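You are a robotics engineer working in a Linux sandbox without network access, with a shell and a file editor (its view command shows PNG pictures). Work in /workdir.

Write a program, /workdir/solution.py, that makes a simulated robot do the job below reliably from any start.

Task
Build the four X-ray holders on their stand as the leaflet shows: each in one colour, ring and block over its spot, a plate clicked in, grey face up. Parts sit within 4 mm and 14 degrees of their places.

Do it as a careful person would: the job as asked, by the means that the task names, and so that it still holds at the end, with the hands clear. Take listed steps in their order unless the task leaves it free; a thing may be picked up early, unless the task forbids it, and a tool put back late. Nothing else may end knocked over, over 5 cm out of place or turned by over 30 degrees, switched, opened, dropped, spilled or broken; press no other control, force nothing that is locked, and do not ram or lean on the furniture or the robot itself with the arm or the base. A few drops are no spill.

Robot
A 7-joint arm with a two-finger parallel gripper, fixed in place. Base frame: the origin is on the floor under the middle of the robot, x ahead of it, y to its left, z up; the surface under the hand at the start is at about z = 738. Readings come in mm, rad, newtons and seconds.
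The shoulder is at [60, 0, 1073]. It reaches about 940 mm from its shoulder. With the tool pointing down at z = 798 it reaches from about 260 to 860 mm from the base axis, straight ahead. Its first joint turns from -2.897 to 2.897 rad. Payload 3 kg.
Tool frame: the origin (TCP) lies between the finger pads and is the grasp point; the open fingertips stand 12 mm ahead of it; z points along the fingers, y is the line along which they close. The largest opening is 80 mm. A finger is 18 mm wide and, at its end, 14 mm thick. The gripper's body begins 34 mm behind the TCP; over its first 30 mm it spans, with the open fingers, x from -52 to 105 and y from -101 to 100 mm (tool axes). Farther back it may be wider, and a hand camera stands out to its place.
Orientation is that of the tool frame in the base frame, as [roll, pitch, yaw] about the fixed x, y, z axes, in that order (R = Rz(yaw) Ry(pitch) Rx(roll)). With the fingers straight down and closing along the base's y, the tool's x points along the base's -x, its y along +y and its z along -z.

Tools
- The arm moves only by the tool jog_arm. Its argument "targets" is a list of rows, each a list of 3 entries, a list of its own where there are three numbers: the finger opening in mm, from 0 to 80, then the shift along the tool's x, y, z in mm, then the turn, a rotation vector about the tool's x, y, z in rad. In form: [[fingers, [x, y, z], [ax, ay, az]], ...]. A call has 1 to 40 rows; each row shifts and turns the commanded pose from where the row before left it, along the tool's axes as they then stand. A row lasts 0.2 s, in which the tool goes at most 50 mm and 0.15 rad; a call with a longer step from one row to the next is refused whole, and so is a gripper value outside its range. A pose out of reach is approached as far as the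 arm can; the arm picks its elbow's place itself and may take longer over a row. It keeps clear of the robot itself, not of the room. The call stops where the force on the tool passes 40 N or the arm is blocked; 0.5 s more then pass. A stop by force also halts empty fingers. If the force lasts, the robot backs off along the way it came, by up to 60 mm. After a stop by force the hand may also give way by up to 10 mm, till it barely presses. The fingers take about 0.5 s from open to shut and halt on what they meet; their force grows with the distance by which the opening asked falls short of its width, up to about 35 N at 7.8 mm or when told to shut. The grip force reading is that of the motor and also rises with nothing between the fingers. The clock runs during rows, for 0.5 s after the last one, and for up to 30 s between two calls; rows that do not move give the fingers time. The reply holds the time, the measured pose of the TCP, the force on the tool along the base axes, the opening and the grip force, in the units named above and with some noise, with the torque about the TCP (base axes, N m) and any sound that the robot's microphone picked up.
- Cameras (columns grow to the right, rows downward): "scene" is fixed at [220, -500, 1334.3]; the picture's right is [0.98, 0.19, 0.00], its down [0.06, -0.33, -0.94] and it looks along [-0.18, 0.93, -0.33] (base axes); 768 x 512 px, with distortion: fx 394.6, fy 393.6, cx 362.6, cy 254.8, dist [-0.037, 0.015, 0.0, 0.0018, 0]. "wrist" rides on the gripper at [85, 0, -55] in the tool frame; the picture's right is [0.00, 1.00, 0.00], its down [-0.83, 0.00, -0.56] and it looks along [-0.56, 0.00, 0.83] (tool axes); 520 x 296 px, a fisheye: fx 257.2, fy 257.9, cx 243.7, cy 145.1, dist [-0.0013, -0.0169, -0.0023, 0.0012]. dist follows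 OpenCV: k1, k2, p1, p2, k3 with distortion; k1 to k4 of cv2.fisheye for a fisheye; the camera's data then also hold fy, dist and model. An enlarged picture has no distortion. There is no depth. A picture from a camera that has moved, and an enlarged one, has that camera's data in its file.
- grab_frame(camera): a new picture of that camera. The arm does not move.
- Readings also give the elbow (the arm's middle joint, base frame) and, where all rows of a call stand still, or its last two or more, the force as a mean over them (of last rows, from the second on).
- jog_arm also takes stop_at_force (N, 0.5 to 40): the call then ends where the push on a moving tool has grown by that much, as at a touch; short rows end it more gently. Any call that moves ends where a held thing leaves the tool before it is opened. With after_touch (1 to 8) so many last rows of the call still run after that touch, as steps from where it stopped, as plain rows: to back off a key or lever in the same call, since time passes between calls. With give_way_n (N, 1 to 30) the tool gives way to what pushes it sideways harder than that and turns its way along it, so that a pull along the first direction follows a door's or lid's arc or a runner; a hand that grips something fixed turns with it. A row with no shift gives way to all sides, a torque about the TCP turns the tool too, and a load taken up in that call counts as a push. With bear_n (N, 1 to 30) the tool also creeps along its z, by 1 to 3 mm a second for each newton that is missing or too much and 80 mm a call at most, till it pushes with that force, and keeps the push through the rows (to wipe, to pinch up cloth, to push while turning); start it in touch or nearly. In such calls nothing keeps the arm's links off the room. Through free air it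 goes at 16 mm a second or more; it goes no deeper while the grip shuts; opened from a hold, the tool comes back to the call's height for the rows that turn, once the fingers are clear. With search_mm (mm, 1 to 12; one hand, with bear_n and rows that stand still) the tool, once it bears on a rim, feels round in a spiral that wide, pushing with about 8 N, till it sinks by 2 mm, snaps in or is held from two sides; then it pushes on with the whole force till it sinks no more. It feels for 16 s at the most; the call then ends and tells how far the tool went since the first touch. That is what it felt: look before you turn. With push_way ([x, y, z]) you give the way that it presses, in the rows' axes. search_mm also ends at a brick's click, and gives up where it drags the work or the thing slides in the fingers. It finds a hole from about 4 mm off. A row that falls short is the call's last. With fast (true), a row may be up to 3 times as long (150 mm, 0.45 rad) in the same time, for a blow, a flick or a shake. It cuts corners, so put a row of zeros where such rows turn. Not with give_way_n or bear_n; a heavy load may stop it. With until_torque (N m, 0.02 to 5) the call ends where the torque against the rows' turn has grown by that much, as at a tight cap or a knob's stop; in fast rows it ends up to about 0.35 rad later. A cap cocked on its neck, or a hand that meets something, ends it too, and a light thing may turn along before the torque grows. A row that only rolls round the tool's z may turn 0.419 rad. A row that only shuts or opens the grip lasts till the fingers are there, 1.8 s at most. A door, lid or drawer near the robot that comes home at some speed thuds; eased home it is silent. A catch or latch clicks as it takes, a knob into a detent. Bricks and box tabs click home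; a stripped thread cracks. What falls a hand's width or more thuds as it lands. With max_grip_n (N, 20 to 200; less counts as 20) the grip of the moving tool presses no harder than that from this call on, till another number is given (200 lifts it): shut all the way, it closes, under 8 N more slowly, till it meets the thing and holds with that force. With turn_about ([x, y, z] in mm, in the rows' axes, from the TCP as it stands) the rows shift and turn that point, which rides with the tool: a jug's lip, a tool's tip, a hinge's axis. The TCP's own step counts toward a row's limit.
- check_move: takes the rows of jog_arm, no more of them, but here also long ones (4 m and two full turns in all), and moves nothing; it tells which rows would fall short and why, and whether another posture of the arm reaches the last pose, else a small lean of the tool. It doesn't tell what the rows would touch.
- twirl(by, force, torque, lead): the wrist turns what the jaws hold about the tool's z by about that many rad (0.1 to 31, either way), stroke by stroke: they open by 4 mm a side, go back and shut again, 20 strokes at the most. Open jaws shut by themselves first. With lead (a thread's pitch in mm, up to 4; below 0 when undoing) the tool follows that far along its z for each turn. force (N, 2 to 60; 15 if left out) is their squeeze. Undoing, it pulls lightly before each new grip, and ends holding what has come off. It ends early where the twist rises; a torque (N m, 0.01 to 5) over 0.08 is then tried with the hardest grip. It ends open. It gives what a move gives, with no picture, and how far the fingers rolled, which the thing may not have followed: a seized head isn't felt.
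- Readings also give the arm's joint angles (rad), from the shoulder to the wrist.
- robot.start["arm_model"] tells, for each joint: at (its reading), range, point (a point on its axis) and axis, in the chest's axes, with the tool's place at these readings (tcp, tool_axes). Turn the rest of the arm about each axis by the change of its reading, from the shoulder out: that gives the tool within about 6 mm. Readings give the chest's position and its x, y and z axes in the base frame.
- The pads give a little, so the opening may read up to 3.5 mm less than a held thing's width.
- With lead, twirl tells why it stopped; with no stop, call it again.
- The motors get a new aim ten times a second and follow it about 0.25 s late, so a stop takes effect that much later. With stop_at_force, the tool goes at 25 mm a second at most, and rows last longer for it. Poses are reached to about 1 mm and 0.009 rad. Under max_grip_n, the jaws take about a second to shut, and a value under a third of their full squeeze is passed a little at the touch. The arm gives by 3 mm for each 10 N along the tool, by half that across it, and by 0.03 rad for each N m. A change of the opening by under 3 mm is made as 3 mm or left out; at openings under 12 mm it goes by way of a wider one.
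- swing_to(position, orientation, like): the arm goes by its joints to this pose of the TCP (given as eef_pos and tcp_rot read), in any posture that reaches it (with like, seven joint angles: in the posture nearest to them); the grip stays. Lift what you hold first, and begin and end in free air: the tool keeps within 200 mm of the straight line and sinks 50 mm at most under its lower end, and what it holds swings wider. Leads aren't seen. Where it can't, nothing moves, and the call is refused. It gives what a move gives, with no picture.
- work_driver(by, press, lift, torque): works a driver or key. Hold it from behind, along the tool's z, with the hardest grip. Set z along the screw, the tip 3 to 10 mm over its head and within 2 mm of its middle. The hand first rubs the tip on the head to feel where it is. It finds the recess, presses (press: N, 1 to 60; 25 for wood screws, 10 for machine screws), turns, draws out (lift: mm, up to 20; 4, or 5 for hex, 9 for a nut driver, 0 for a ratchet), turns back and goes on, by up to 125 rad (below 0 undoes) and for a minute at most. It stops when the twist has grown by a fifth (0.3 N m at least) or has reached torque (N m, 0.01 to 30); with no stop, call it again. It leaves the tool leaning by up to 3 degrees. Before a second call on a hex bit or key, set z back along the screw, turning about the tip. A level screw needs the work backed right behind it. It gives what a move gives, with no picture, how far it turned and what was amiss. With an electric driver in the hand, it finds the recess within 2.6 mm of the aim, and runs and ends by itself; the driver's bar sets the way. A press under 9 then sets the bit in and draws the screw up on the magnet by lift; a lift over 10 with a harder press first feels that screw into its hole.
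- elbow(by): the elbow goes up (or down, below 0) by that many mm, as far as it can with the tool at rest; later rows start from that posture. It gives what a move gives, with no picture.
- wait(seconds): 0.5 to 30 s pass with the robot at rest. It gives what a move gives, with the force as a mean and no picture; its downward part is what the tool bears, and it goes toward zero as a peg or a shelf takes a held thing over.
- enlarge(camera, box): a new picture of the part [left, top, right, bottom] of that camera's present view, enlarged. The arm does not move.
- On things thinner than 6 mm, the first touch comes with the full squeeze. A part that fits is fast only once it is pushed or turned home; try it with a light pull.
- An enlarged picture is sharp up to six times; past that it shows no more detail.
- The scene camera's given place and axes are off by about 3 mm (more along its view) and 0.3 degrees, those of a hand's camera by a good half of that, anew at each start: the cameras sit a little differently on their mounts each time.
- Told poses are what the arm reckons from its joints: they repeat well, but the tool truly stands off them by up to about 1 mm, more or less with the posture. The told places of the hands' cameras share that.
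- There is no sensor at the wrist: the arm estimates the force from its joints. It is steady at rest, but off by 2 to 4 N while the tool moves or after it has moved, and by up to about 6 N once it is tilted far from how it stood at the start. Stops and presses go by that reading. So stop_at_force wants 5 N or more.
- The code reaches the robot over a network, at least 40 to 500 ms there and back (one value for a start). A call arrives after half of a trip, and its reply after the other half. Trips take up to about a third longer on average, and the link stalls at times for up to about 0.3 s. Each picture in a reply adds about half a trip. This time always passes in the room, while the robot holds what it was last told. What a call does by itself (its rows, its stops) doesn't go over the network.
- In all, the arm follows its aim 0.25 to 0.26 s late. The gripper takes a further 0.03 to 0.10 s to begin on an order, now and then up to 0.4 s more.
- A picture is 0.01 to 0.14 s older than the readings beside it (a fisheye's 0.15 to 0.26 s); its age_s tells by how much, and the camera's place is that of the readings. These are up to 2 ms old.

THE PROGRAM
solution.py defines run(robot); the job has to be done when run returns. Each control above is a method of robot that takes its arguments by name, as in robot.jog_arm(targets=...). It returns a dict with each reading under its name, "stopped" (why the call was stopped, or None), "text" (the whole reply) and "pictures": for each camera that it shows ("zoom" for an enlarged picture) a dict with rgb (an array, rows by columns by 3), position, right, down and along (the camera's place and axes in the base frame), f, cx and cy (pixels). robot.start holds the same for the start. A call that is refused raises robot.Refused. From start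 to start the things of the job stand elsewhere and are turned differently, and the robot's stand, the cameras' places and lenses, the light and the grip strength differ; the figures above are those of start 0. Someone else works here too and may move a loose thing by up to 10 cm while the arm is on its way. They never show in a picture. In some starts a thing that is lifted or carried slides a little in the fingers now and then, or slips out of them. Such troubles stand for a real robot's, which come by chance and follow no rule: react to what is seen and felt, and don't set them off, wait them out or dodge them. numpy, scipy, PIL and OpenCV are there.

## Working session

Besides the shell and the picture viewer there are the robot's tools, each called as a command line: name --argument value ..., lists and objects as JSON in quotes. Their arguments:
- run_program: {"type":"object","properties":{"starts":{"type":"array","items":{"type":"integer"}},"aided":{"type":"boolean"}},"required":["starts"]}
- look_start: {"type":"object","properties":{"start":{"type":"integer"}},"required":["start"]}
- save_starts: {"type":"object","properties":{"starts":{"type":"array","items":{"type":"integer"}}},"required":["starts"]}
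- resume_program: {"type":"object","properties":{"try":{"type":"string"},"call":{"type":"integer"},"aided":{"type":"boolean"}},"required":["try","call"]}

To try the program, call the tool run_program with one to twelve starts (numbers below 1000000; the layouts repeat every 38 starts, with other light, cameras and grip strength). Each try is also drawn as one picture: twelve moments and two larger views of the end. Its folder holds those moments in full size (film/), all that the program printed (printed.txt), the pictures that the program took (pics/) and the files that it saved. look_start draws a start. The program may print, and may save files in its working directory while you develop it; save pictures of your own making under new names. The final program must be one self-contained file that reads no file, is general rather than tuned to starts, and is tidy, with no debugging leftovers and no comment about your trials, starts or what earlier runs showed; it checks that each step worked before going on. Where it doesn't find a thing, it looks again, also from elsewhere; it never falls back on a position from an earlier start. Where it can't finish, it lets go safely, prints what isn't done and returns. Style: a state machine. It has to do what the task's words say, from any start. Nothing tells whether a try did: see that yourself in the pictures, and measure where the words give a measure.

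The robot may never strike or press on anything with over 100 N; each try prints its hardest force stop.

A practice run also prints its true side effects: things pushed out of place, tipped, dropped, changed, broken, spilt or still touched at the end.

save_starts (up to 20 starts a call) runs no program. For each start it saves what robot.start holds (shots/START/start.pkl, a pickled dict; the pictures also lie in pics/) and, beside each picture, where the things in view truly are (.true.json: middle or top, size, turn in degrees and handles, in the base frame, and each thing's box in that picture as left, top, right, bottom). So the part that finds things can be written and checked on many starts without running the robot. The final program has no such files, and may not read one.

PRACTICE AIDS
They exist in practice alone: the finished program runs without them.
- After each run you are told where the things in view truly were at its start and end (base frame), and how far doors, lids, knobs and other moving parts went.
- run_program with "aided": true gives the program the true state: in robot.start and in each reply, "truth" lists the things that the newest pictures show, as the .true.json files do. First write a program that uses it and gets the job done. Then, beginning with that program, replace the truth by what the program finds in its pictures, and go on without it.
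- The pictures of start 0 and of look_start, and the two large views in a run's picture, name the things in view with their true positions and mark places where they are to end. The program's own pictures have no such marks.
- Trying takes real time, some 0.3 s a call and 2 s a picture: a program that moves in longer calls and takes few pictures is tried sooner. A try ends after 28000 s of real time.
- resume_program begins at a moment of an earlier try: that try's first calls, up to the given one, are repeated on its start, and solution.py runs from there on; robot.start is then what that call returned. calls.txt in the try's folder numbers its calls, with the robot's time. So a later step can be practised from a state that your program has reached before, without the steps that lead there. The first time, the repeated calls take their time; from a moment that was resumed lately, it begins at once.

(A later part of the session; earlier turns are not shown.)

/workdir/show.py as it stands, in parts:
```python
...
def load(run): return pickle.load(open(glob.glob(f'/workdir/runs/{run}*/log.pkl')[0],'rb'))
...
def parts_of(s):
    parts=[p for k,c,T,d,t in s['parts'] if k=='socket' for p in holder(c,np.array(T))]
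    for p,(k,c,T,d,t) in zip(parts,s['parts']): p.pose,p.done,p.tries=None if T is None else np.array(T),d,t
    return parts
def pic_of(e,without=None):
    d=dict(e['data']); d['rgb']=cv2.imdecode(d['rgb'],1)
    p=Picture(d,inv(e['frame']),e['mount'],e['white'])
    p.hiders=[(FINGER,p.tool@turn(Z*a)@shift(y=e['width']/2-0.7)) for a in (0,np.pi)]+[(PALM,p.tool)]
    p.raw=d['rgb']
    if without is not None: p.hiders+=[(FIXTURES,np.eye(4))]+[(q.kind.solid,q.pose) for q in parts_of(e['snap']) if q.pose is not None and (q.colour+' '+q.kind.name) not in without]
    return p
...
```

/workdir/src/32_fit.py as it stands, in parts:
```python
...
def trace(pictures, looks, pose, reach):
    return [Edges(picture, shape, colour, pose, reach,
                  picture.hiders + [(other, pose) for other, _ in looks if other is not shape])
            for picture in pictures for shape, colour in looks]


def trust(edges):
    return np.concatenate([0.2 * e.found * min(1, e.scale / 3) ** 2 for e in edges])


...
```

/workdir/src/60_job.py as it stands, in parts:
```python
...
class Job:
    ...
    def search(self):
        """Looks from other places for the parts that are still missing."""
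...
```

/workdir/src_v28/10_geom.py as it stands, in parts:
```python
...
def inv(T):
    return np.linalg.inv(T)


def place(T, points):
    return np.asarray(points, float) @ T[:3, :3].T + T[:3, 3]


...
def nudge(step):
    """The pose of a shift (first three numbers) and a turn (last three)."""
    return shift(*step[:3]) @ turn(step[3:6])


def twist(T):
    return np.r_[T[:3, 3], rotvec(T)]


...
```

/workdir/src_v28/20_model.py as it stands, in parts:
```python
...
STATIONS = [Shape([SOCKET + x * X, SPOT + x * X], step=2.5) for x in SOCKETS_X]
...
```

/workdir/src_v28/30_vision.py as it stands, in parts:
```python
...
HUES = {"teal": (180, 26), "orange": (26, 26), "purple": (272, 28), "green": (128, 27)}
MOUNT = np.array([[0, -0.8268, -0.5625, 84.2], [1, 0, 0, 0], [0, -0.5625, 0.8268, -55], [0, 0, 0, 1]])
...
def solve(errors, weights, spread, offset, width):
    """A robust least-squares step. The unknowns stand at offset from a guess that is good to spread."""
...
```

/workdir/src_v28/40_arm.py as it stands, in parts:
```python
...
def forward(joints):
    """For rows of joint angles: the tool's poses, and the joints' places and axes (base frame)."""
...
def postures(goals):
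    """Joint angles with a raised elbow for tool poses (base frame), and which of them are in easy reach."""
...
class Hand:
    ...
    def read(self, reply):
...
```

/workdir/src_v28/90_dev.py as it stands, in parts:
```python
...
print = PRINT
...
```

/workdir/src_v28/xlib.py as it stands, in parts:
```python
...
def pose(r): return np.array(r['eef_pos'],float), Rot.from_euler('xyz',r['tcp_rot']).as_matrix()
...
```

```bash
cd /workdir && ./py show.py 029_start52 161-163,200-202,213-215 3 0.8; sed -n 460,468p runs/029_start52/detail.txt | cut -c1-200;  sed -n 578,588p runs/029_start52/detail.txt | cut -c1-200
```

```text
    TRUTH [-37.2 -28.1 136.7] tilt 2 mine [-39.  -28.2 134.8]
LOCATE the purple holder's block calls 665-672 t1089 cpu 5.4
    fit purple block pics [162, 161] x11 share 0.74 n480 [-260.55 -138.55   10.94] r[-78.3  42.8 101.9]
    fit purple block pics [162] x8 share 0.94 n255 [-261.03 -138.48    9.46] r[-77.4  42.6 101.8]
    fit purple block pics [161] x10 share 0.92 n226 [-260.86 -137.49    9.6 ] r[-77.4  42.7 102. ]
    TRUTH [-245.6 -107.3   17.7] tilt 74 mine [-247.5 -108.4   15.9]
PLAN the purple holder's block calls 672-672 t1089 cpu 1.2
    pick cost 131.2 opening 17 tilt 55 pad [-14.6 -33.2  31.7] dir [ 0.59 -0.81  0.  ] tumble True
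GRASP the purple holder's block calls 672-675 t1099 cpu 0.2
    fit green block pics [198, 199] x1 share 0.93 n403 [117.26  -0.19 116.69] r[ 1.9  0.5 -0. ]
    TRUTH [119.9 -28.  136.7] tilt 2 mine [117.4 -28.1 134.7]
LOCATE the teal holder's block calls 854-860 t1414 cpu 4.0
    fit teal block pics [201, 200] x5 share 0.90 n337 [102.42 -40.88  75.79] r[92.4 11.3 12.9]
    fit teal block pics [201] x8 share 0.96 n198 [103.13 -39.48  73.01] r[92.  11.3 12.8]
    fit teal block pics [200] x16 share 0.88 n134 [104.04 -40.71  73.7 ] r[92.4 11.6 12.8]
    TRUTH [109.5 -58.2  50.7] tilt 93 mine [107.7 -57.6  48.1]
PLAN the teal holder's block calls 860-860 t1414 cpu 0.5
    pick cost 77.7 opening 36 tilt 45 pad [ 0.  10.9 20.5] dir [ 0.   -0.74 -0.67] tumble True
GRASP the teal holder's block calls 860-864 t1428 cpu 0.4
    fit teal block pics [202] x1 share 0.30 n145 [102.19 -40.48  76.35] r[92.6 11.3 12.9]
```

View /workdir/tmp/a.png

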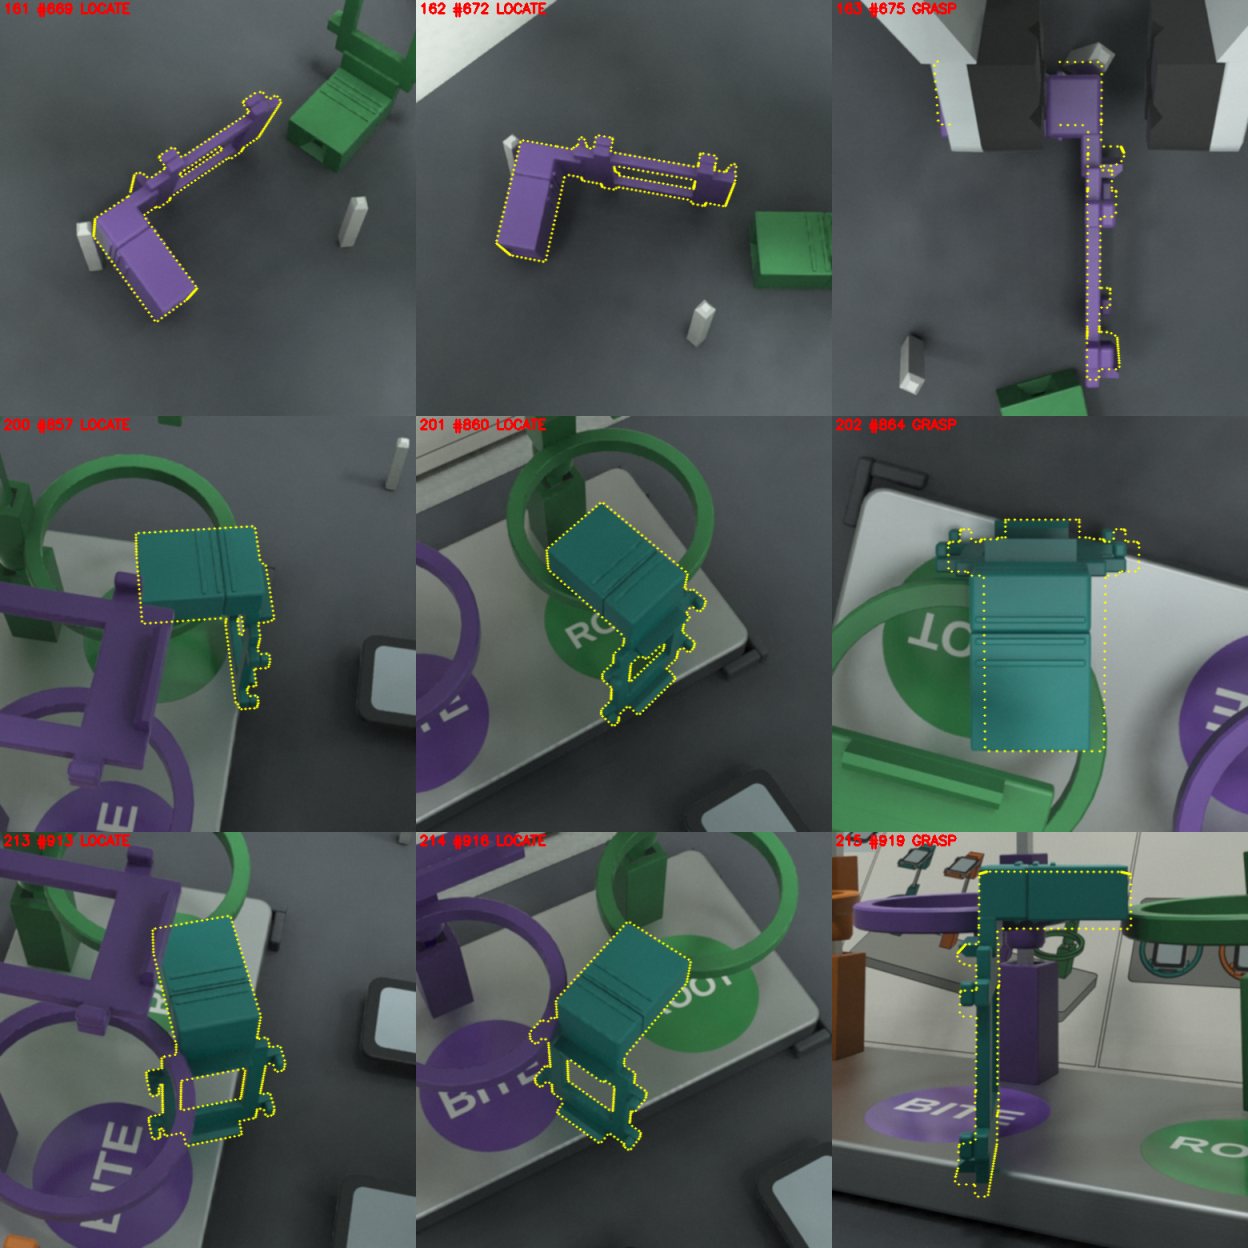

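```bash
cd /workdir && head -8 runs/029_start52/detail.txt | cut -c1-200; for r in runs/02[4-9]*; do echo -n "$r "; tail -1 $r/detail.txt | cut -c1-200 | tr '\n' ' '; python3 - $r <<'P'
import re,sys,numpy as np
t=open(sys.argv[1]+'/detail.txt').read()
d=[np.array(a.split(),float)-np.array(b.split(),float) for a,b in re.findall(r"TRUTH \[([^\]]*)\] tilt \S+ mine \[([^\]]*)\]",t)]
print('truth-mine',np.median(d,0).round(1))
P
done; ./py show.py 029_start52 0-5 3 0.8
```

```text
FIND_STAND  calls 0-4 t4 cpu 0.1
CALIBRATE  calls 4-16 t20 cpu 0.6
    fit teal stand pics [2] x1 share 0.97 n408 [-3.76  4.89 -2.61] r[-0.  -0.   0.3]
SURVEY  calls 16-73 t128 cpu 34.5
    fit teal arm pics [6, 7, 8] x4 share 0.89 n324 [ -49.79 -134.03    0.14] r[-0.3 -0.1 -0. ]
    fit orange arm pics [6, 7, 8] x2 share 0.83 n297 [ -49.03 -208.81    0.19] r[-0.3 -0.4  0. ]
    fit purple arm pics [6, 7, 8] x2 share 0.87 n315 [-114.69 -133.35    0.13] r[ 0. -0.  0.]
    fit green arm pics [6, 7, 8] x1 share 0.85 n276 [-114.51 -208.61   -0.06] r[-0.3 -0.1  0. ]
runs/024_start4 frame [547.3279, 614.991, 754.3374, 0.0, 0.0001, -0.6849] mount [-0.3776, -0.6702, -0.6883, 0.0006, -0.0019, -0.0007] truth-mine [ 0.6 -0.3 -0.5]
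runs/024_start5 frame [546.2864, 538.5722, 752.8165, 0.0, 0.0001, -0.6769] mount [0.3245, -1.2595, -0.8422, 0.0007, -0.0001, -0.0003] truth-mine [ 1.   0.  -1.1]
runs/025_start6 frame [601.3212, 578.9175, 756.804, 0.0, 0.0001, -0.7181] mount [-0.6575, -0.7001, -0.898, 0.0016, -0.0026, -0.0008] truth-mine [-0.1  0.3  1.2]
runs/025_start7 frame [517.4631, 534.5256, 750.9944, 0.0, 0.0001, -0.6732] mount [0.9526, 0.3682, -0.2359, -0.0006, -0.0002, -0.0007] truth-mine [-0.3 -0.3 -0.1]
runs/025_start8 frame [665.4959, 381.8977, 755.5087, -0.0, 0.0, -0.9082] mount [0.5305, 0.7818, -0.5159, -0.0005, 0.0004, 0.0] truth-mine [0.5 0.3 0.1]
runs/025_start9 frame [579.6472, 469.2335, 742.2079, -0.0001, -0.0001, -0.7233] mount [0.5131, -1.9298, -3.8896, 0.0024, 0.0023, 0.0011] truth-mine [-0.4  0.1  0.5]
runs/026_start10 frame [629.1544, 560.2462, 748.624, 0.0, 0.0001, -0.784] mount [0.7698, 0.7321, -1.0236, -0.0007, -0.0008, -0.0006] truth-mine [ 0.2 -0.4  0.3]
runs/026_start11 frame [668.1075, 294.2171, 751.1965, -0.0, 0.0, -1.027] mount [1.1841, -0.6933, 0.4594, 0.0004, 0.0014, -0.0004] truth-mine [ 0.   0.3 -0.5]
runs/026_start12 frame [491.4587, 544.0926, 743.0505, -0.0, -0.0, -0.6141] mount [0.1429, -1.2255, -3.2193, 0.0027, 0.0014, 0.0003] truth-mine [ 0.   0.5 -0.4]
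runs/027_start11 runs/028_start13 frame [468.3535, 532.6295, 742.1848, -0.0001, -0.0001, -0.6546] mount [-0.4678, 0.3052, -2.3282, 0.0008, 0.0004, 0.0008] truth-mine [-0.3 -0.1 -0.3]
runs/028_start14 frame [598.993, 540.2184, 759.0335, -0.0001, -0.0001, -0.8043] mount [1.0379, -0.8779, -2.7564, 0.0012, 0.0019, 0.0005] truth-mine [0.3 0.3 0.4]
runs/028_start15 frame [729.2414, 368.4992, 742.8316, -0.0001, -0.0001, -1.0108] mount [-0.069, 0.6335, -0.059, -0.0002, -0.0007, 0.0003] truth-mine [-0.4  0.  -0.2]
runs/028_start16 frame [548.4461, 586.5693, 753.6865, -0.0, 0.0001, -0.587] mount [0.9686, -1.5831, -1.9966, 0.0014, -0.0003, -0.0005] truth-mine [-0.2  0.6 -0.2]
runs/028_start17 frame [623.1643, 416.906, 757.164, -0.0, -0.0, -0.8191] mount [0.5203, -2.3684, -3.287, 0.0019, -0.0003, 0.0002] truth-mine [-0.1 -0.2 -0.7]
runs/028_start18 frame [431.6882, 664.6546, 741.6183, -0.0, -0.0001, -0.5389] mount [1.1865, -0.1248, -2.5325, 0.0004, 0.0015, 0.0004] truth-mine [-0.8 -0.5 -0.1]
runs/028_start19 frame [603.371, 552.2298, 756.4565, -0.0, 0.0, -0.8207] mount [0.0184, -0.297, -0.1259, 0.0005, 0.001, 0.0003] truth-mine [ 0.3  0.1 -1.2]
runs/029_start52 frame [805.3525, -39.7156, 740.2932, -0.0, 0.0, -1.5909] mount [1.5132, -1.6542, -3.6973, 0.0023, 0.0035, 0.0] truth-mine [1.9 0.3 2.4]
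runs/029_start54 frame [549.4436, 585.6513, 750.1346, -0.0001, -0.0001, -0.5832] mount [0.6801, -1.0127, -2.82, 0.002, 0.0002, 0.0004] truth-mine [-1.3  0.5  1.8]
runs/029_start57 frame [603.7629, 552.1837, 752.5906, -0.0, 0.0, -0.8222] mount [-0.7816, 0.4884, -1.655, -0.0003, -0.002, -0.0001] truth-mine [ 0.  -0.5 -0.1]tail: cannot open 'runs/027_start11/detail.txt' for reading: No such file or directory
Traceback (most recent call last):
  File "<stdin>", line 2, in <module>
FileNotFoundError: [Errno 2] No such file or directory: 'runs/027_start11/detail.txt'
```

View /workdir/tmp/a.png

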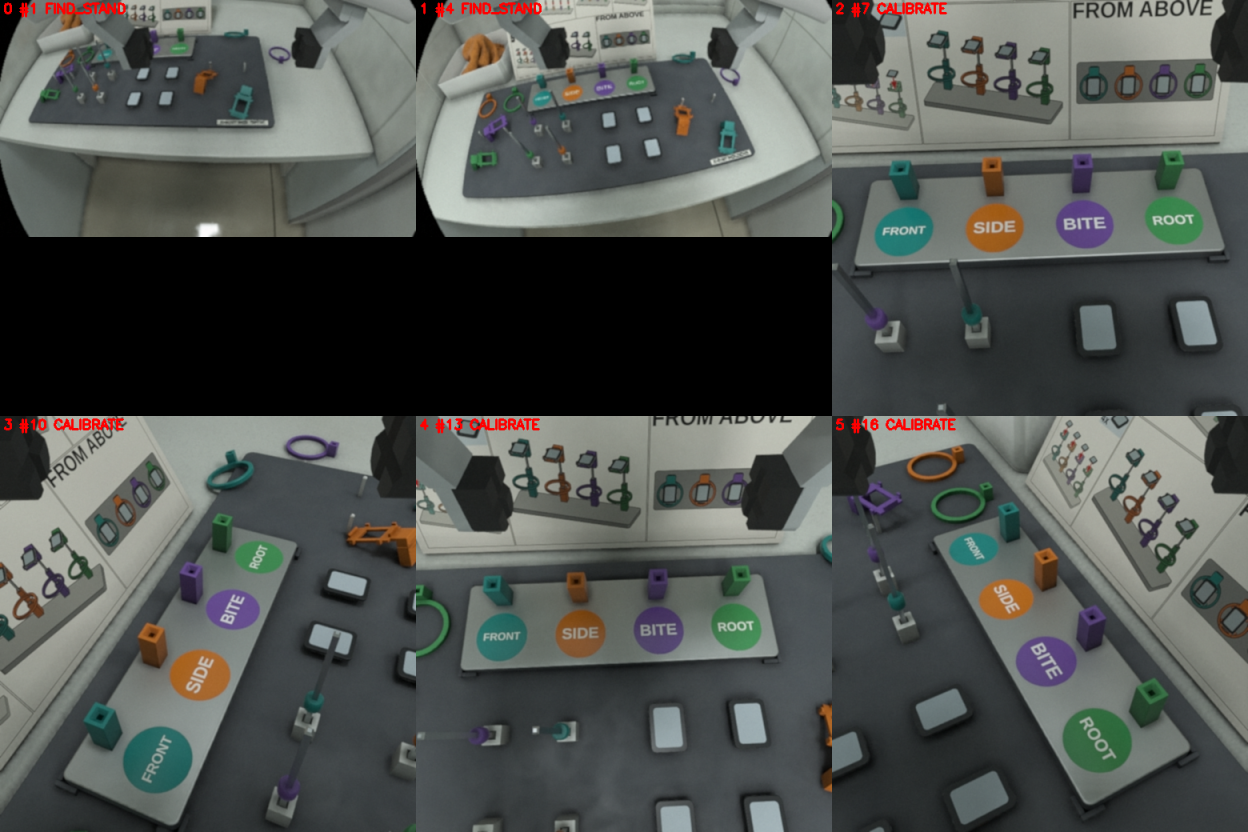

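```bash
cd /workdir && cat > tmp/d8.py <<'E'
import re,sys,glob
for r in sorted(glob.glob('runs/02[5-9]*/detail.txt')):
    L=open(r).read().split('\n'); buf=[]; out=[]
    for l in L:
        if l.startswith('    #'): buf.append(l)
        elif re.match('[A-Z_]+ ',l):
            if l.startswith('GRASP'):
                for b in buf:
                    m=re.search(r'at \[([^\]]*)\] F\[([^\]]*)\]',b); out.append('%s z%.1f F%.0f'%(l.split()[4][:2],float(m.group(1).split()[2]),float(m.group(2).split()[2])))
            buf=[]
    print(r[5:16],' | '.join(out))
E
python3 tmp/d8.py; grep -A1 "^PLAN.*ring" runs/029_start52/detail.txt | grep pick; grep "held vs" runs/029_start52/detail.txt | cut -c1-70; cat src/xkin.py | head -30
```

```text
025_start6/ 
025_start7/ 
025_start8/ 
025_start9/ 
026_start10 
026_start11 
026_start12 
028_start13 
028_start14 
028_start15 
028_start16 
028_start17 
028_start18 
028_start19 
029_start52 
029_start54 
029_start57 
    pick cost 2.9 opening 26 tilt 6 pad [ 0.   1.9 17. ] dir [ 0.   -0.1  -0.99] tumble True
    pick cost 5.1 opening 26 tilt 6 pad [ 0.   1.1 17. ] dir [ 0.    0.1  -0.99] tumble False
    pick cost 6.4 opening 26 tilt 24 pad [ 0.   0.1 16.7] dir [ 0.    0.41 -0.91] tumble False
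    pick cost 18.6 opening 20 tilt 0 pad [-13.9 -60.1   9. ] dir [ 0.  0. -1.] tumble True
    pick cost 4.0 opening 26 tilt 6 pad [ 0.   1.1 17. ] dir [ 0.    0.1  -0.99] tumble False
    pick cost 4.0 opening 26 tilt 6 pad [ 0.   1.1 17. ] dir [ 0.    0.1  -0.99] tumble False
    pick cost 62.9 opening 20 tilt 29 pad [  0.5 -63.8  12.9] dir [-0.74 -0.   -0.67] tumble True
    pick cost 4.7 opening 26 tilt 6 pad [ 0.   1.1 17. ] dir [ 0.    0.1  -0.99] tumble False
    held vs grasp [-0.95  0.28 -1.22] r[ 0.1  0.1 -0.2] seat [-39.06  
    held vs grasp [-0.95  1.28 -0.67] r[ 0.5  0.1 -0.2] seat [116.79  
    held vs grasp [-0.84  2.27 -1.65] r[ 0.8  0.1 -0.1] seat [-116.89 
    held vs grasp [ 0.16  0.84 -1.24] r[-0.6  0.1 -1.1] seat [38.97  0
    held vs grasp [ 0.23  0.84 -0.8 ] r[-0.1 -0.1 -0.9] seat [-38.81  
    held vs grasp [-0.29  0.28 -1.19] r[-0.3 -0.1 -0.3] seat [117.09  
    held vs grasp [-0.09  1.63 -1.82] r[ 3.7  0.1 -0.9] seat [-116.73 
    held vs grasp [-0.96  0.85 -0.07] r[0.2 0.3 0.1] seat [-39.62  -0.
    held vs grasp [-0.63  0.46 -1.31] r[ 0.1 -0.3  0.2] seat [ 38.67  
    held vs grasp [-0.8   0.75 -0.7 ] r[0.9 0.1 0.1] seat [117.22  -0.
    held vs grasp [-0.56  0.05 -0.64] r[ 0.7  0.1 -0.3] seat [-116.78 
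    held vs grasp [-0.37  0.44 -0.9 ] r[-0.3 -0.2 -0.3] seat [-116.68 
    held vs grasp [ -0.03  -5.3  -19.16] r[-44.4   0.3  -0.4] seat [-3
    held vs grasp [-0.89 -0.23 -1.43] r[0.1 0.  0.3] seat [-39.41 -37.
    held vs grasp [-0.92  0.58 -0.17] r[0.1 0.  0.1] seat [-117.35  -3
    held vs grasp [  0.1   -3.97 -20.  ] r[-44.2  -0.2   0.5] seat [ 3
    held vs grasp [-0.87  0.14 -0.93] r[0.4 0.1 0.1] seat [116.52 -37.
    held vs grasp [-0.91  0.36 -1.34] r[0.1 0.1 0.2] seat [ 38.07 -37.
LINKS=np.array([[60,0,1073],[0,0,0],[0,0,316],[82.5,0,0],[-82.5,0,384],[0,0,0],[-88,0,207.]])
QMIN=np.array([-2.86234,-1.72788,-2.86234,0.10472,-2.86234,-0.57596,-3.64774]); QMAX=np.array([2.86234,1.72788,2.86234,3.03687,2.86234,3.12414,2.07694])
def fk(q):
    p=np.zeros(3); R=np.eye(3); P=np.zeros((7,3)); A=np.zeros((7,3))
    for i in range(7):
        p=p+R@LINKS[i]; c,s=np.cos(q[i]),np.sin(q[i]); P[i]=p
        if i%2: A[i]=R[:,1]; R=R@np.array([[c,0,s],[0,1,0],[-s,0,c]])
        else: A[i]=R[:,2]; R=R@np.array([[c,-s,0],[s,c,0],[0,0,1]])
    J=np.vstack([np.cross(A,p-P).T/1000,A.T])
    return p,R,J,P
def ik(p,R,q,free=(0,1,3,4,5,6),it=60):
    q=np.array(q,float); free=list(free)
    for _ in range(it):
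        a,B,J,_=fk(q); e=np.r_[(p-a)/1000,lg(R@B.T)]
        if np.abs(e).max()<1e-4: return q
        J=J[:,free]; dq=J.T@np.linalg.solve(J@J.T+1e-4*np.eye(6),e); q[free]+=dq*min(1,0.3/np.abs(dq).max())
    return None
def ik0(p,R):
    w=p-207*R[:,2]; a=np.arctan2(w[1],w[0]-60); y=np.arctan2(-R[0,1]-R[1,0],R[1,1]-R[0,0])
    q=ik(p,R,[a,0.4,0,1.6,0,1.14,(a-y+0.785+np.pi)%(2*np.pi)-np.pi-0.785])
    if q is not None: q[6]=(q[6]+0.785+np.pi)%(2*np.pi)-np.pi-0.785
    return q
```

```bash
cd /workdir && grep -n -B12 -A22 "r\[-44\." runs/029_start52/detail.txt | cut -c1-220
```

```text
727-    TRUTH [ 116.6 -212.1   12.7] tilt 0 mine [ 115.  -211.7   10.6]
728-PLAN the orange holder's plate calls 1065-1065 t1828 cpu 0.8
729-    pick cost 0.6 opening 47 tilt 0 pad [0.  0.  3.5] dir [ 0.  0. -1.] tumble False
730-GRASP the orange holder's plate calls 1065-1072 t1841 cpu 0.1
731-    fit light plate pics [250] x1 share 1.00 n154 [ 114.95 -211.86   10.44] r[-0.3 -0.1 -0.1]
732-CARRY the orange holder's plate calls 1072-1075 t1846 cpu 0.2
733-ALIGN the orange holder's plate calls 1075-1080 t1855 cpu 7.6
734-    fit light plate pics [251] x125 share 0.74 n154 [-38.73 -37.47 162.1 ] r[-40.   -0.3   0.4]
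735-    fit orange block pics [251] x1 share 0.58 n242 [-39.43  -0.28 116.69] r[1.9 0.1 0.3]
736-    fit light plate pics [252] x125 share 0.76 n154 [-38.4  -37.66 156.94] r[-0.6  0.6  0.4]
737-    fit orange block pics [252] x1 share 0.89 n159 [-38.81  -0.07 116.53] r[1.8 0.  0.4]
738-    fit light plate pics [253] x125 share 0.00 n0 [-38.41 -37.11 144.89] r[ 1.8 -0.3  0.4]
739:    held vs grasp [ -0.03  -5.3  -19.16] r[-44.4   0.3  -0.4] seat [-38.54 -37.16 149.95] r[1.8 0.  0.4] now [-38.46 -37.29 162.82] r[ 1.8 -0.2  0.5]
740-    TRUTH [-37.7 -52.1 178.7] tilt 46 mine [-38.5 -37.3 162.8]
741-LAY_DOWN the orange holder's plate calls 1080-1094 t1884 cpu 3.0
742-    fit light plate pics [254] x125 share 0.00 n0 [-38.43 -37.11 144.99] r[ 1.8 -0.3  0.4]
743-    fit orange ring pics [255, 256] x2 share 0.94 n413 [-39.01   0.03  66.68] r[ 1.6 -0.8  0.1]
744-    fit orange arm pics [255, 256] x1 share 0.47 n107 [-39.15   0.41  14.06] r[ 0.2 -0.2  0. ]
745-    fit orange block pics [255, 256] x1 share 0.86 n394 [-39.56  -0.27 116.69] r[1.9 0.1 0.5]
746-LOCATE the orange holder's plate calls 1094-1100 t1891 cpu 0.5
747-    fit light plate pics [258, 257] x2 share 0.90 n308 [-166.18 -236.9     0.87] r[ 0.2  0.3 39.5]
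748-    fit light plate pics [258] x12 share 1.00 n154 [-166.42 -236.95    0.24] r[ 0.3  0.5 39.4]
749-    TRUTH [-165.  -235.7    3.7] tilt 0 mine [-166.2 -236.9    1.5]
750-PLAN the orange holder's plate calls 1100-1100 t1891 cpu 0.5
751-    pick cost 19.4 opening 47 tilt 0 pad [0.  0.  7.5] dir [ 0.  0. -1.] tumble False
752-GRASP the orange holder's plate calls 1100-1107 t1904 cpu 0.1
753-    fit light plate pics [259] x1 share 1.00 n154 [-166.72 -236.56    1.5 ] r[-0.2 -0.1 39.5]
754-CARRY the orange holder's plate calls 1107-1110 t1910 cpu 0.2
755-ALIGN the orange holder's plate calls 1110-1117 t1916 cpu 0.2
756-    fit light plate pics [260] x1 share 1.00 n154 [-39.55 -37.86 176.51] r[1.9 0.2 0.6]
757-    fit orange block pics [260] x1 share 0.95 n139 [-39.66  -0.35 116.57] r[1.9 0.1 0.3]
758-    fit light plate pics [261] x1 share 1.00 n154 [-39.66 -37.06 163.34] r[1.9 0.2 0.2]
759-    fit orange block pics [261] x1 share 1.00 n86 [-39.69  -0.14 116.51] r[1.9 0.1 0.3]
760-    held vs grasp [-0.89 -0.23 -1.43] r[0.1 0.  0.3] seat [-39.41 -37.25 149.9 ] r[1.9 0.1 0.3] now [-38.74 -36.99 156.18] r[1.9 0.4 0.4]
761-    TRUTH [-37.  -37.1 158.7] tilt 2 mine [-38.7 -37.  156.2]
--
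810-PLAN the purple holder's plate calls 1174-1174 t1989 cpu 0.8
811-    pick cost 0.7 opening 47 tilt 0 pad [0.  0.  3.5] dir [ 0.  0. -1.] tumble False
812-GRASP the purple holder's plate calls 1174-1181 t2002 cpu 0.1
813-    fit light plate pics [273] x1 share 1.00 n154 [  39.94 -132.24   10.53] r[-0.1  0.4 -0. ]
814-CARRY the purple holder's plate calls 1181-1184 t2006 cpu 0.1
815-ALIGN the purple holder's plate calls 1184-1193 t2021 cpu 6.8
816-    fit light plate pics [274] x125 share 0.70 n154 [ 39.66 -36.07 161.21] r[-40.3  -0.3   0.3]
817-    fit purple block pics [274] x1 share 0.61 n239 [ 38.16  -0.04 116.6 ] r[1.8 0.  0. ]
818-    fit light plate pics [275] x125 share 0.75 n154 [ 39.73 -38.14 156.73] r[-1.1  0.   0. ]
819-    fit purple block pics [275] x1 share 0.78 n162 [ 38.53  -0.01 116.57] r[1.8 0.  0.1]
820-    fit light plate pics [276] x125 share 0.77 n154 [ 39.96 -37.45 163.11] r[ 1.6  0.2 -0.1]
821-    fit purple block pics [276] x1 share 0.76 n176 [ 38.64  -0.08 116.59] r[1.6 0.1 0.1]
822:    held vs grasp [  0.1   -3.97 -20.  ] r[-44.2  -0.2   0.5] seat [ 39.52 -37.15 150.16] r[1.6 0.2 0.1] now [ 39.06 -37.86 156.58] r[1.6 0.2 0.1]
823-    TRUTH [ 40.3 -50.6 175.7] tilt 46 mine [ 39.1 -37.9 156.6]
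824-    #1194 jog_arm t2022.1 at [ 39.5 -53.9 170.6] F[-1.   0.9  0.4] w32.4  
825-    #1195 jog_arm t2023.2 at [ 39.3 -54.3 168. ] F[-1.2  0.1  1.8] w32.4  
826-    #1196 jog_arm t2024.0 at [ 39.3 -54.3 168. ] F[-1.  -0.1  1.8] w32.4  
827-    #1197 jog_arm t2025.2 at [ 39.2 -53.4 168.1] F[-0.8  1.6  0.6] w36.4  
828-    #1198 jog_arm t2026.2 at [ 39.5 -53.6 197.5] F[-0.9  1.3 -0.2] w36.4  
829-INSERT the purple holder's plate calls 1193-1198 t2026 cpu 0.0
830-VERIFY the purple holder's plate calls 1198-1211 t2044 cpu 1.5
831-    fit purple ring pics [277, 278] x2 share 0.85 n414 [38.83  0.34 66.76] r[ 1.7 -0.7 -0.3]
832-    fit purple arm pics [277, 278] x1 share 0.90 n105 [38.95 -0.05 14.  ] r[ 0.2 -0.1  0. ]
833-    fit purple block pics [277, 278] x5 share 0.62 n240 [ 38.72  -0.56 116.72] r[ 1.6  0.2 -0.6]
834-    fit purple ring pics [279, 280] x2 share 0.83 n365 [38.84  0.35 66.95] r[ 2.2 -0.6 -0.4]
835-    fit purple arm pics [279, 280] x1 share 0.68 n89 [38.95 -0.07 14.  ] r[ 0.2 -0.1 -0. ]
836-    fit purple block pics [279, 280] x5 share 0.68 n285 [ 37.91  -0.79 116.43] r[ 1.2  0.9 -0.2]
837-    fit light plate pics [279, 280] x3 share 0.48 n308 [ 38.45 -43.77 151.91] r[-6.5  0.1 -0.1]
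838-    TRUTH [ 40.4 -53.6 154.7] tilt 7 mine None
839-    TRUTH [-116.   -36.7  152.7] tilt 2 mine None
840-    TRUTH [ 117.  -132.    12.7] tilt 0 mine None
841-    TRUTH [-37.  -37.1 152.7] tilt 2 mine None
842-LOCATE the purple holder's plate calls 1211-1211 t2044 cpu 0.0
843-    TRUTH [ 40.4 -53.6 154.7] tilt 7 mine None
844-    TRUTH [-116.   -36.7  152.7] tilt 2 mine None
```

```bash
cd /workdir && ./py show.py 029_start52 251-253,274-276 3 0.8
```

```text
(no output)
```

View /workdir/tmp/a.png

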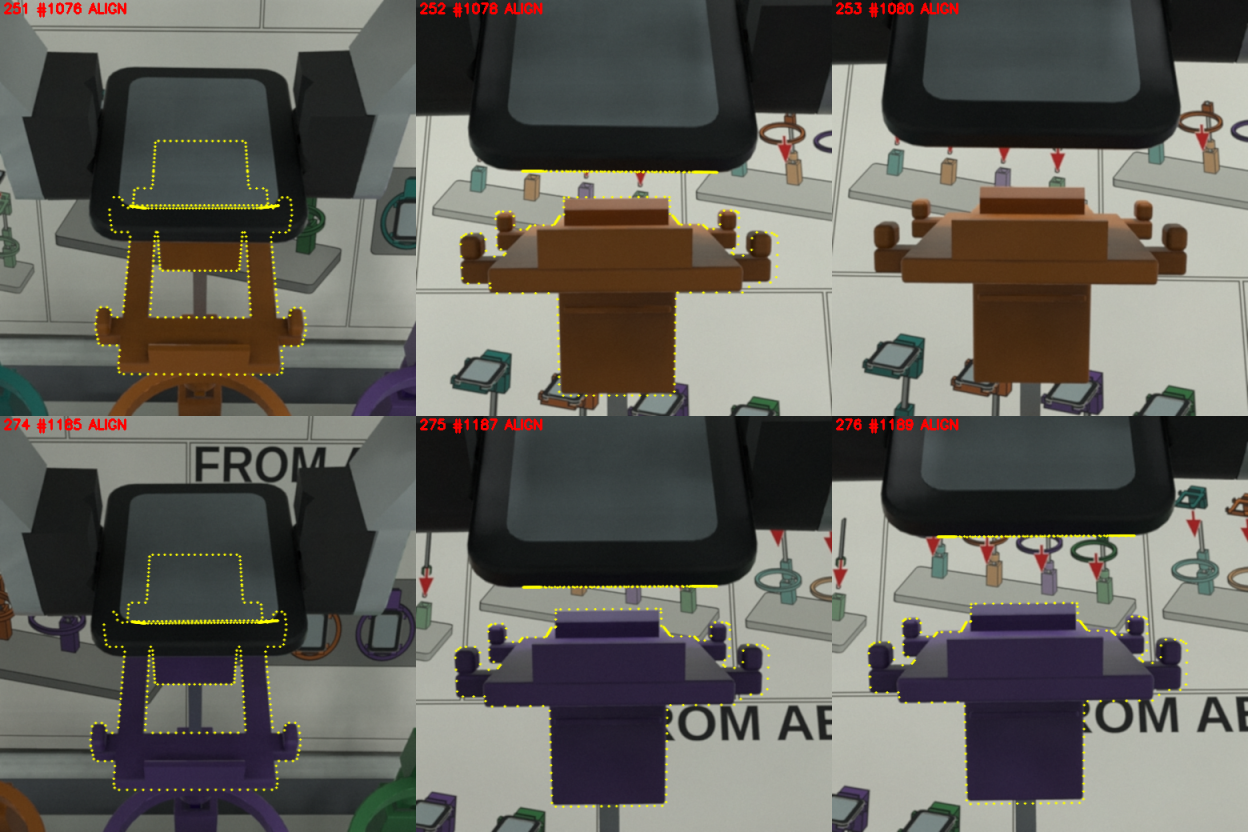

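```bash
cd /workdir && cat > tmp/bundle.py <<'E'
from show import *
def prep(run,states=None,maxn=400):
    D=load(run); L=D['log']; frame=np.array(D['snaps'][-1][2]['frame']); mount=np.array(D['snaps'][-1][2]['mount'])
    P=parts_of(D['snaps'][-1][2]); looks=[(s,p.colour) for s,p in zip(STATIONS,P[::5])]
    pics=[]
    for i,e in enumerate(L):
        if e['state'] in('FIND_STAND','ALIGN','LAY_DOWN'): continue
        if states and e['state'] not in states: continue
        e=dict(e,frame=frame,mount=mount); p=pic_of(e,[c+' socket' for c in HUES])
        if sum(x.found.astype(bool).sum() for x in trace([p],looks,np.eye(4),4))<60: continue
        q=postures((frame@p.tool)[None])[0]; _,pl,ax=forward(q); p.pl=place(inv(frame),pl[0]); p.ax=ax[0]@frame[:3,:3]; p.tool0=p.tool; p.state=e['state']; p.i=i
        pics.append(p)
    return pics[:maxn],looks,twist(inv(MOUNT)@mount)
def cam(p,x):
    w=x[13:20]@p.ax; t=np.cross(p.pl,p.ax).T@x[13:20]
    return nudge(np.r_[t,w])@p.tool0@MOUNT@nudge(x[6:12])@np.diag([1,1,1+x[12],1])
def bundle(pics,looks,m0,spread):
    spread=np.array(spread,float); x=np.zeros(20); x[6:12]=m0
    for reach in (4,3,2,1.5,1,.7):
        for p in pics: p.pose=cam(p,x*(np.arange(20)!=12)); p.eye=p.pose[:3,3]
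        edges=trace(pics,looks,nudge(x[:6]),reach)
        def errors(s):
            C={id(p):inv(p.pose)@cam(p,x+s) for p in pics}; S=nudge((x+s)[:6])
            return np.concatenate([e.errors(S,C[id(e.picture)]) for e in edges])
        step=solve(errors,trust(edges),spread,x,reach/2); r=errors(step)[trust(edges)>0]; x=x+step
    return x,np.median(np.abs(r))
if __name__=='__main__':
  for run in sys.argv[1:]:
    pics,looks,m0=prep(run); print(run,len(pics),'run mount',m0[:3].round(2),(m0[3:]*1000).round(1))
    base=[20,20,20,.001,.001,.1,2,2,2.5,.004,.004,.004]
    for name,sp in (('mount',base+[1e-6]*8),('+f',base+[.01]+[1e-7]*7),('+q',base+[1e-6]+[.001]*7),('+f+q',base+[.01]+[.001]*7)):
        x,r=bundle(pics,looks,m0,sp)
        print('  %-6s med %.3f stand'%(name,r),x[:3].round(1),(x[3:6]*1000).round(1),'mount',x[6:9].round(2),(x[9:12]*1000).round(1),'f %.2f%%'%(x[12]*100),'q',(x[13:]*1000).round(1))
E
for r in 029_start52 029_start54 025_start9 028_start17 025_start6 028_start19; do ./py tmp/bundle.py $r > tmp/b_$r.txt 2>&1 & done; wait; cat tmp/b_0*.txt; nproc
```

```text
025_start6 62 run mount [-0.66 -0.7  -0.9 ] [ 1.6 -2.6 -0.8]
  mount  med 0.130 stand [ 0.  -0.1 -0.2] [-0.3  0.2  4.2] mount [-0.63 -0.45 -0.59] [ 2.5 -2.3 -5. ] f 0.00% q [-0. -0.  0. -0. -0. -0. -0.]
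  +f     med 0.131 stand [ 0.  -0.1 -0.2] [-0.3  0.2  4.2] mount [-0.63 -0.46 -0.61] [ 2.5 -2.3 -5. ] f 0.01% q [-0. -0.  0. -0. -0. -0. -0.]
  +q     med 0.114 stand [0.2 0.3 0.4] [-0.3  0.3  4. ] mount [-0.79 -0.44 -0.52] [ 2.5 -2.3 -3.9] f -0.00% q [-0.  -0.6  0.1 -0.2 -0.7 -0.2 -0.1]
  +f+q   med 0.115 stand [0.2 0.3 0.4] [-0.3  0.3  4. ] mount [-0.79 -0.41 -0.47] [ 2.5 -2.3 -3.9] f -0.02% q [-0.  -0.6  0.1 -0.2 -0.7 -0.2 -0.1]
025_start9 66 run mount [ 0.51 -1.93 -3.89] [2.4 2.3 1.1]
  mount  med 0.159 stand [-0.2  0.2  1.9] [-0.3 -0.2 -1.2] mount [-0.06 -1.65 -6.06] [-0.4  3.9  2.9] f -0.00% q [-0. -0. -0. -0.  0. -0.  0.]
  +f     med 0.561 stand [-0.4  0.1  1.4] [-0.   0.  -0.3] mount [ 0.65 -0.25 -1.4 ] [1.2 0.8 0.9] f -0.66% q [-0. -0. -0. -0.  0. -0.  0.]
  +q     med 0.128 stand [-0.2  0.6  1.8] [-0.3 -0.2 -1.4] mount [ 0.17 -1.58 -5.79] [0.1 3.7 2.2] f -0.00% q [ 0.   0.1 -0.3 -0.1  0.9 -0.8 -0. ]
  +f+q   med 0.542 stand [-0.5  0.3  1.2] [-0.   0.  -0.4] mount [ 0.68 -0.36 -1.24] [1.4 1.  0.7] f -0.66% q [-0.  -0.1 -0.  -0.1  0.4 -0.2  0. ]
028_start17 60 run mount [ 0.52 -2.37 -3.29] [ 1.9 -0.3  0.2]
  mount  med 0.103 stand [-0.1  0.   0.6] [-0.3  0.1 -2.3] mount [ 0.85 -2.58 -3.93] [ 0.3 -1.   2.5] f -0.00% q [-0. -0.  0.  0.  0.  0.  0.]
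  +f     med 0.114 stand [-0.1 -0.   0.8] [-0.3  0.1 -2.3] mount [ 0.83 -2.3  -3.5 ] [ 0.7 -1.   2.5] f -0.22% q [-0. -0.  0.  0.  0. -0.  0.]
  +q     med 0.095 stand [-0.5  0.1  0.7] [-0.3  0.  -1.9] mount [ 1.1  -2.59 -3.88] [ 0.3 -1.3  1.5] f -0.00% q [-0.  -0.3  0.2  0.   0.7 -0.   0.1]
  +f+q   med 0.105 stand [-0.5  0.1  1. ] [-0.3  0.  -1.9] mount [ 1.08 -2.35 -3.55] [ 0.6 -1.3  1.5] f -0.17% q [-0.  -0.3  0.2  0.   0.6 -0.   0.1]
029_start54 66 run mount [ 0.68 -1.01 -2.82] [2.  0.2 0.4]
  mount  med 0.123 stand [-0.2  0.   0.8] [-0.4 -0.2 -2.8] mount [ 1.42 -0.9  -3.66] [ 0.7 -0.9  3.1] f -0.00% q [-0. -0.  0. -0.  0. -0.  0.]
  +f     med 0.127 stand [-0.2  0.   1. ] [-0.4 -0.2 -2.8] mount [ 1.42 -0.74 -3.41] [ 0.9 -0.9  3.1] f -0.12% q [-0. -0.  0. -0.  0. -0.  0.]
  +q     med 0.111 stand [-0.6  0.6  1.3] [-0.3 -0.3 -2.6] mount [ 1.81 -0.79 -3.53] [ 1.  -1.6  2.1] f -0.00% q [-0.  -0.4  0.2 -0.3  0.7 -0.3  0.2]
  +f+q   med 0.116 stand [-0.6  0.6  1.4] [-0.3 -0.3 -2.6] mount [ 1.8  -0.63 -3.28] [ 1.3 -1.5  2.1] f -0.11% q [-0.  -0.5  0.2 -0.3  0.7 -0.3  0.2]
2bash:  6454 Killed                     ./py tmp/bundle.py $r > tmp/b_$r.txt 2>&1
```

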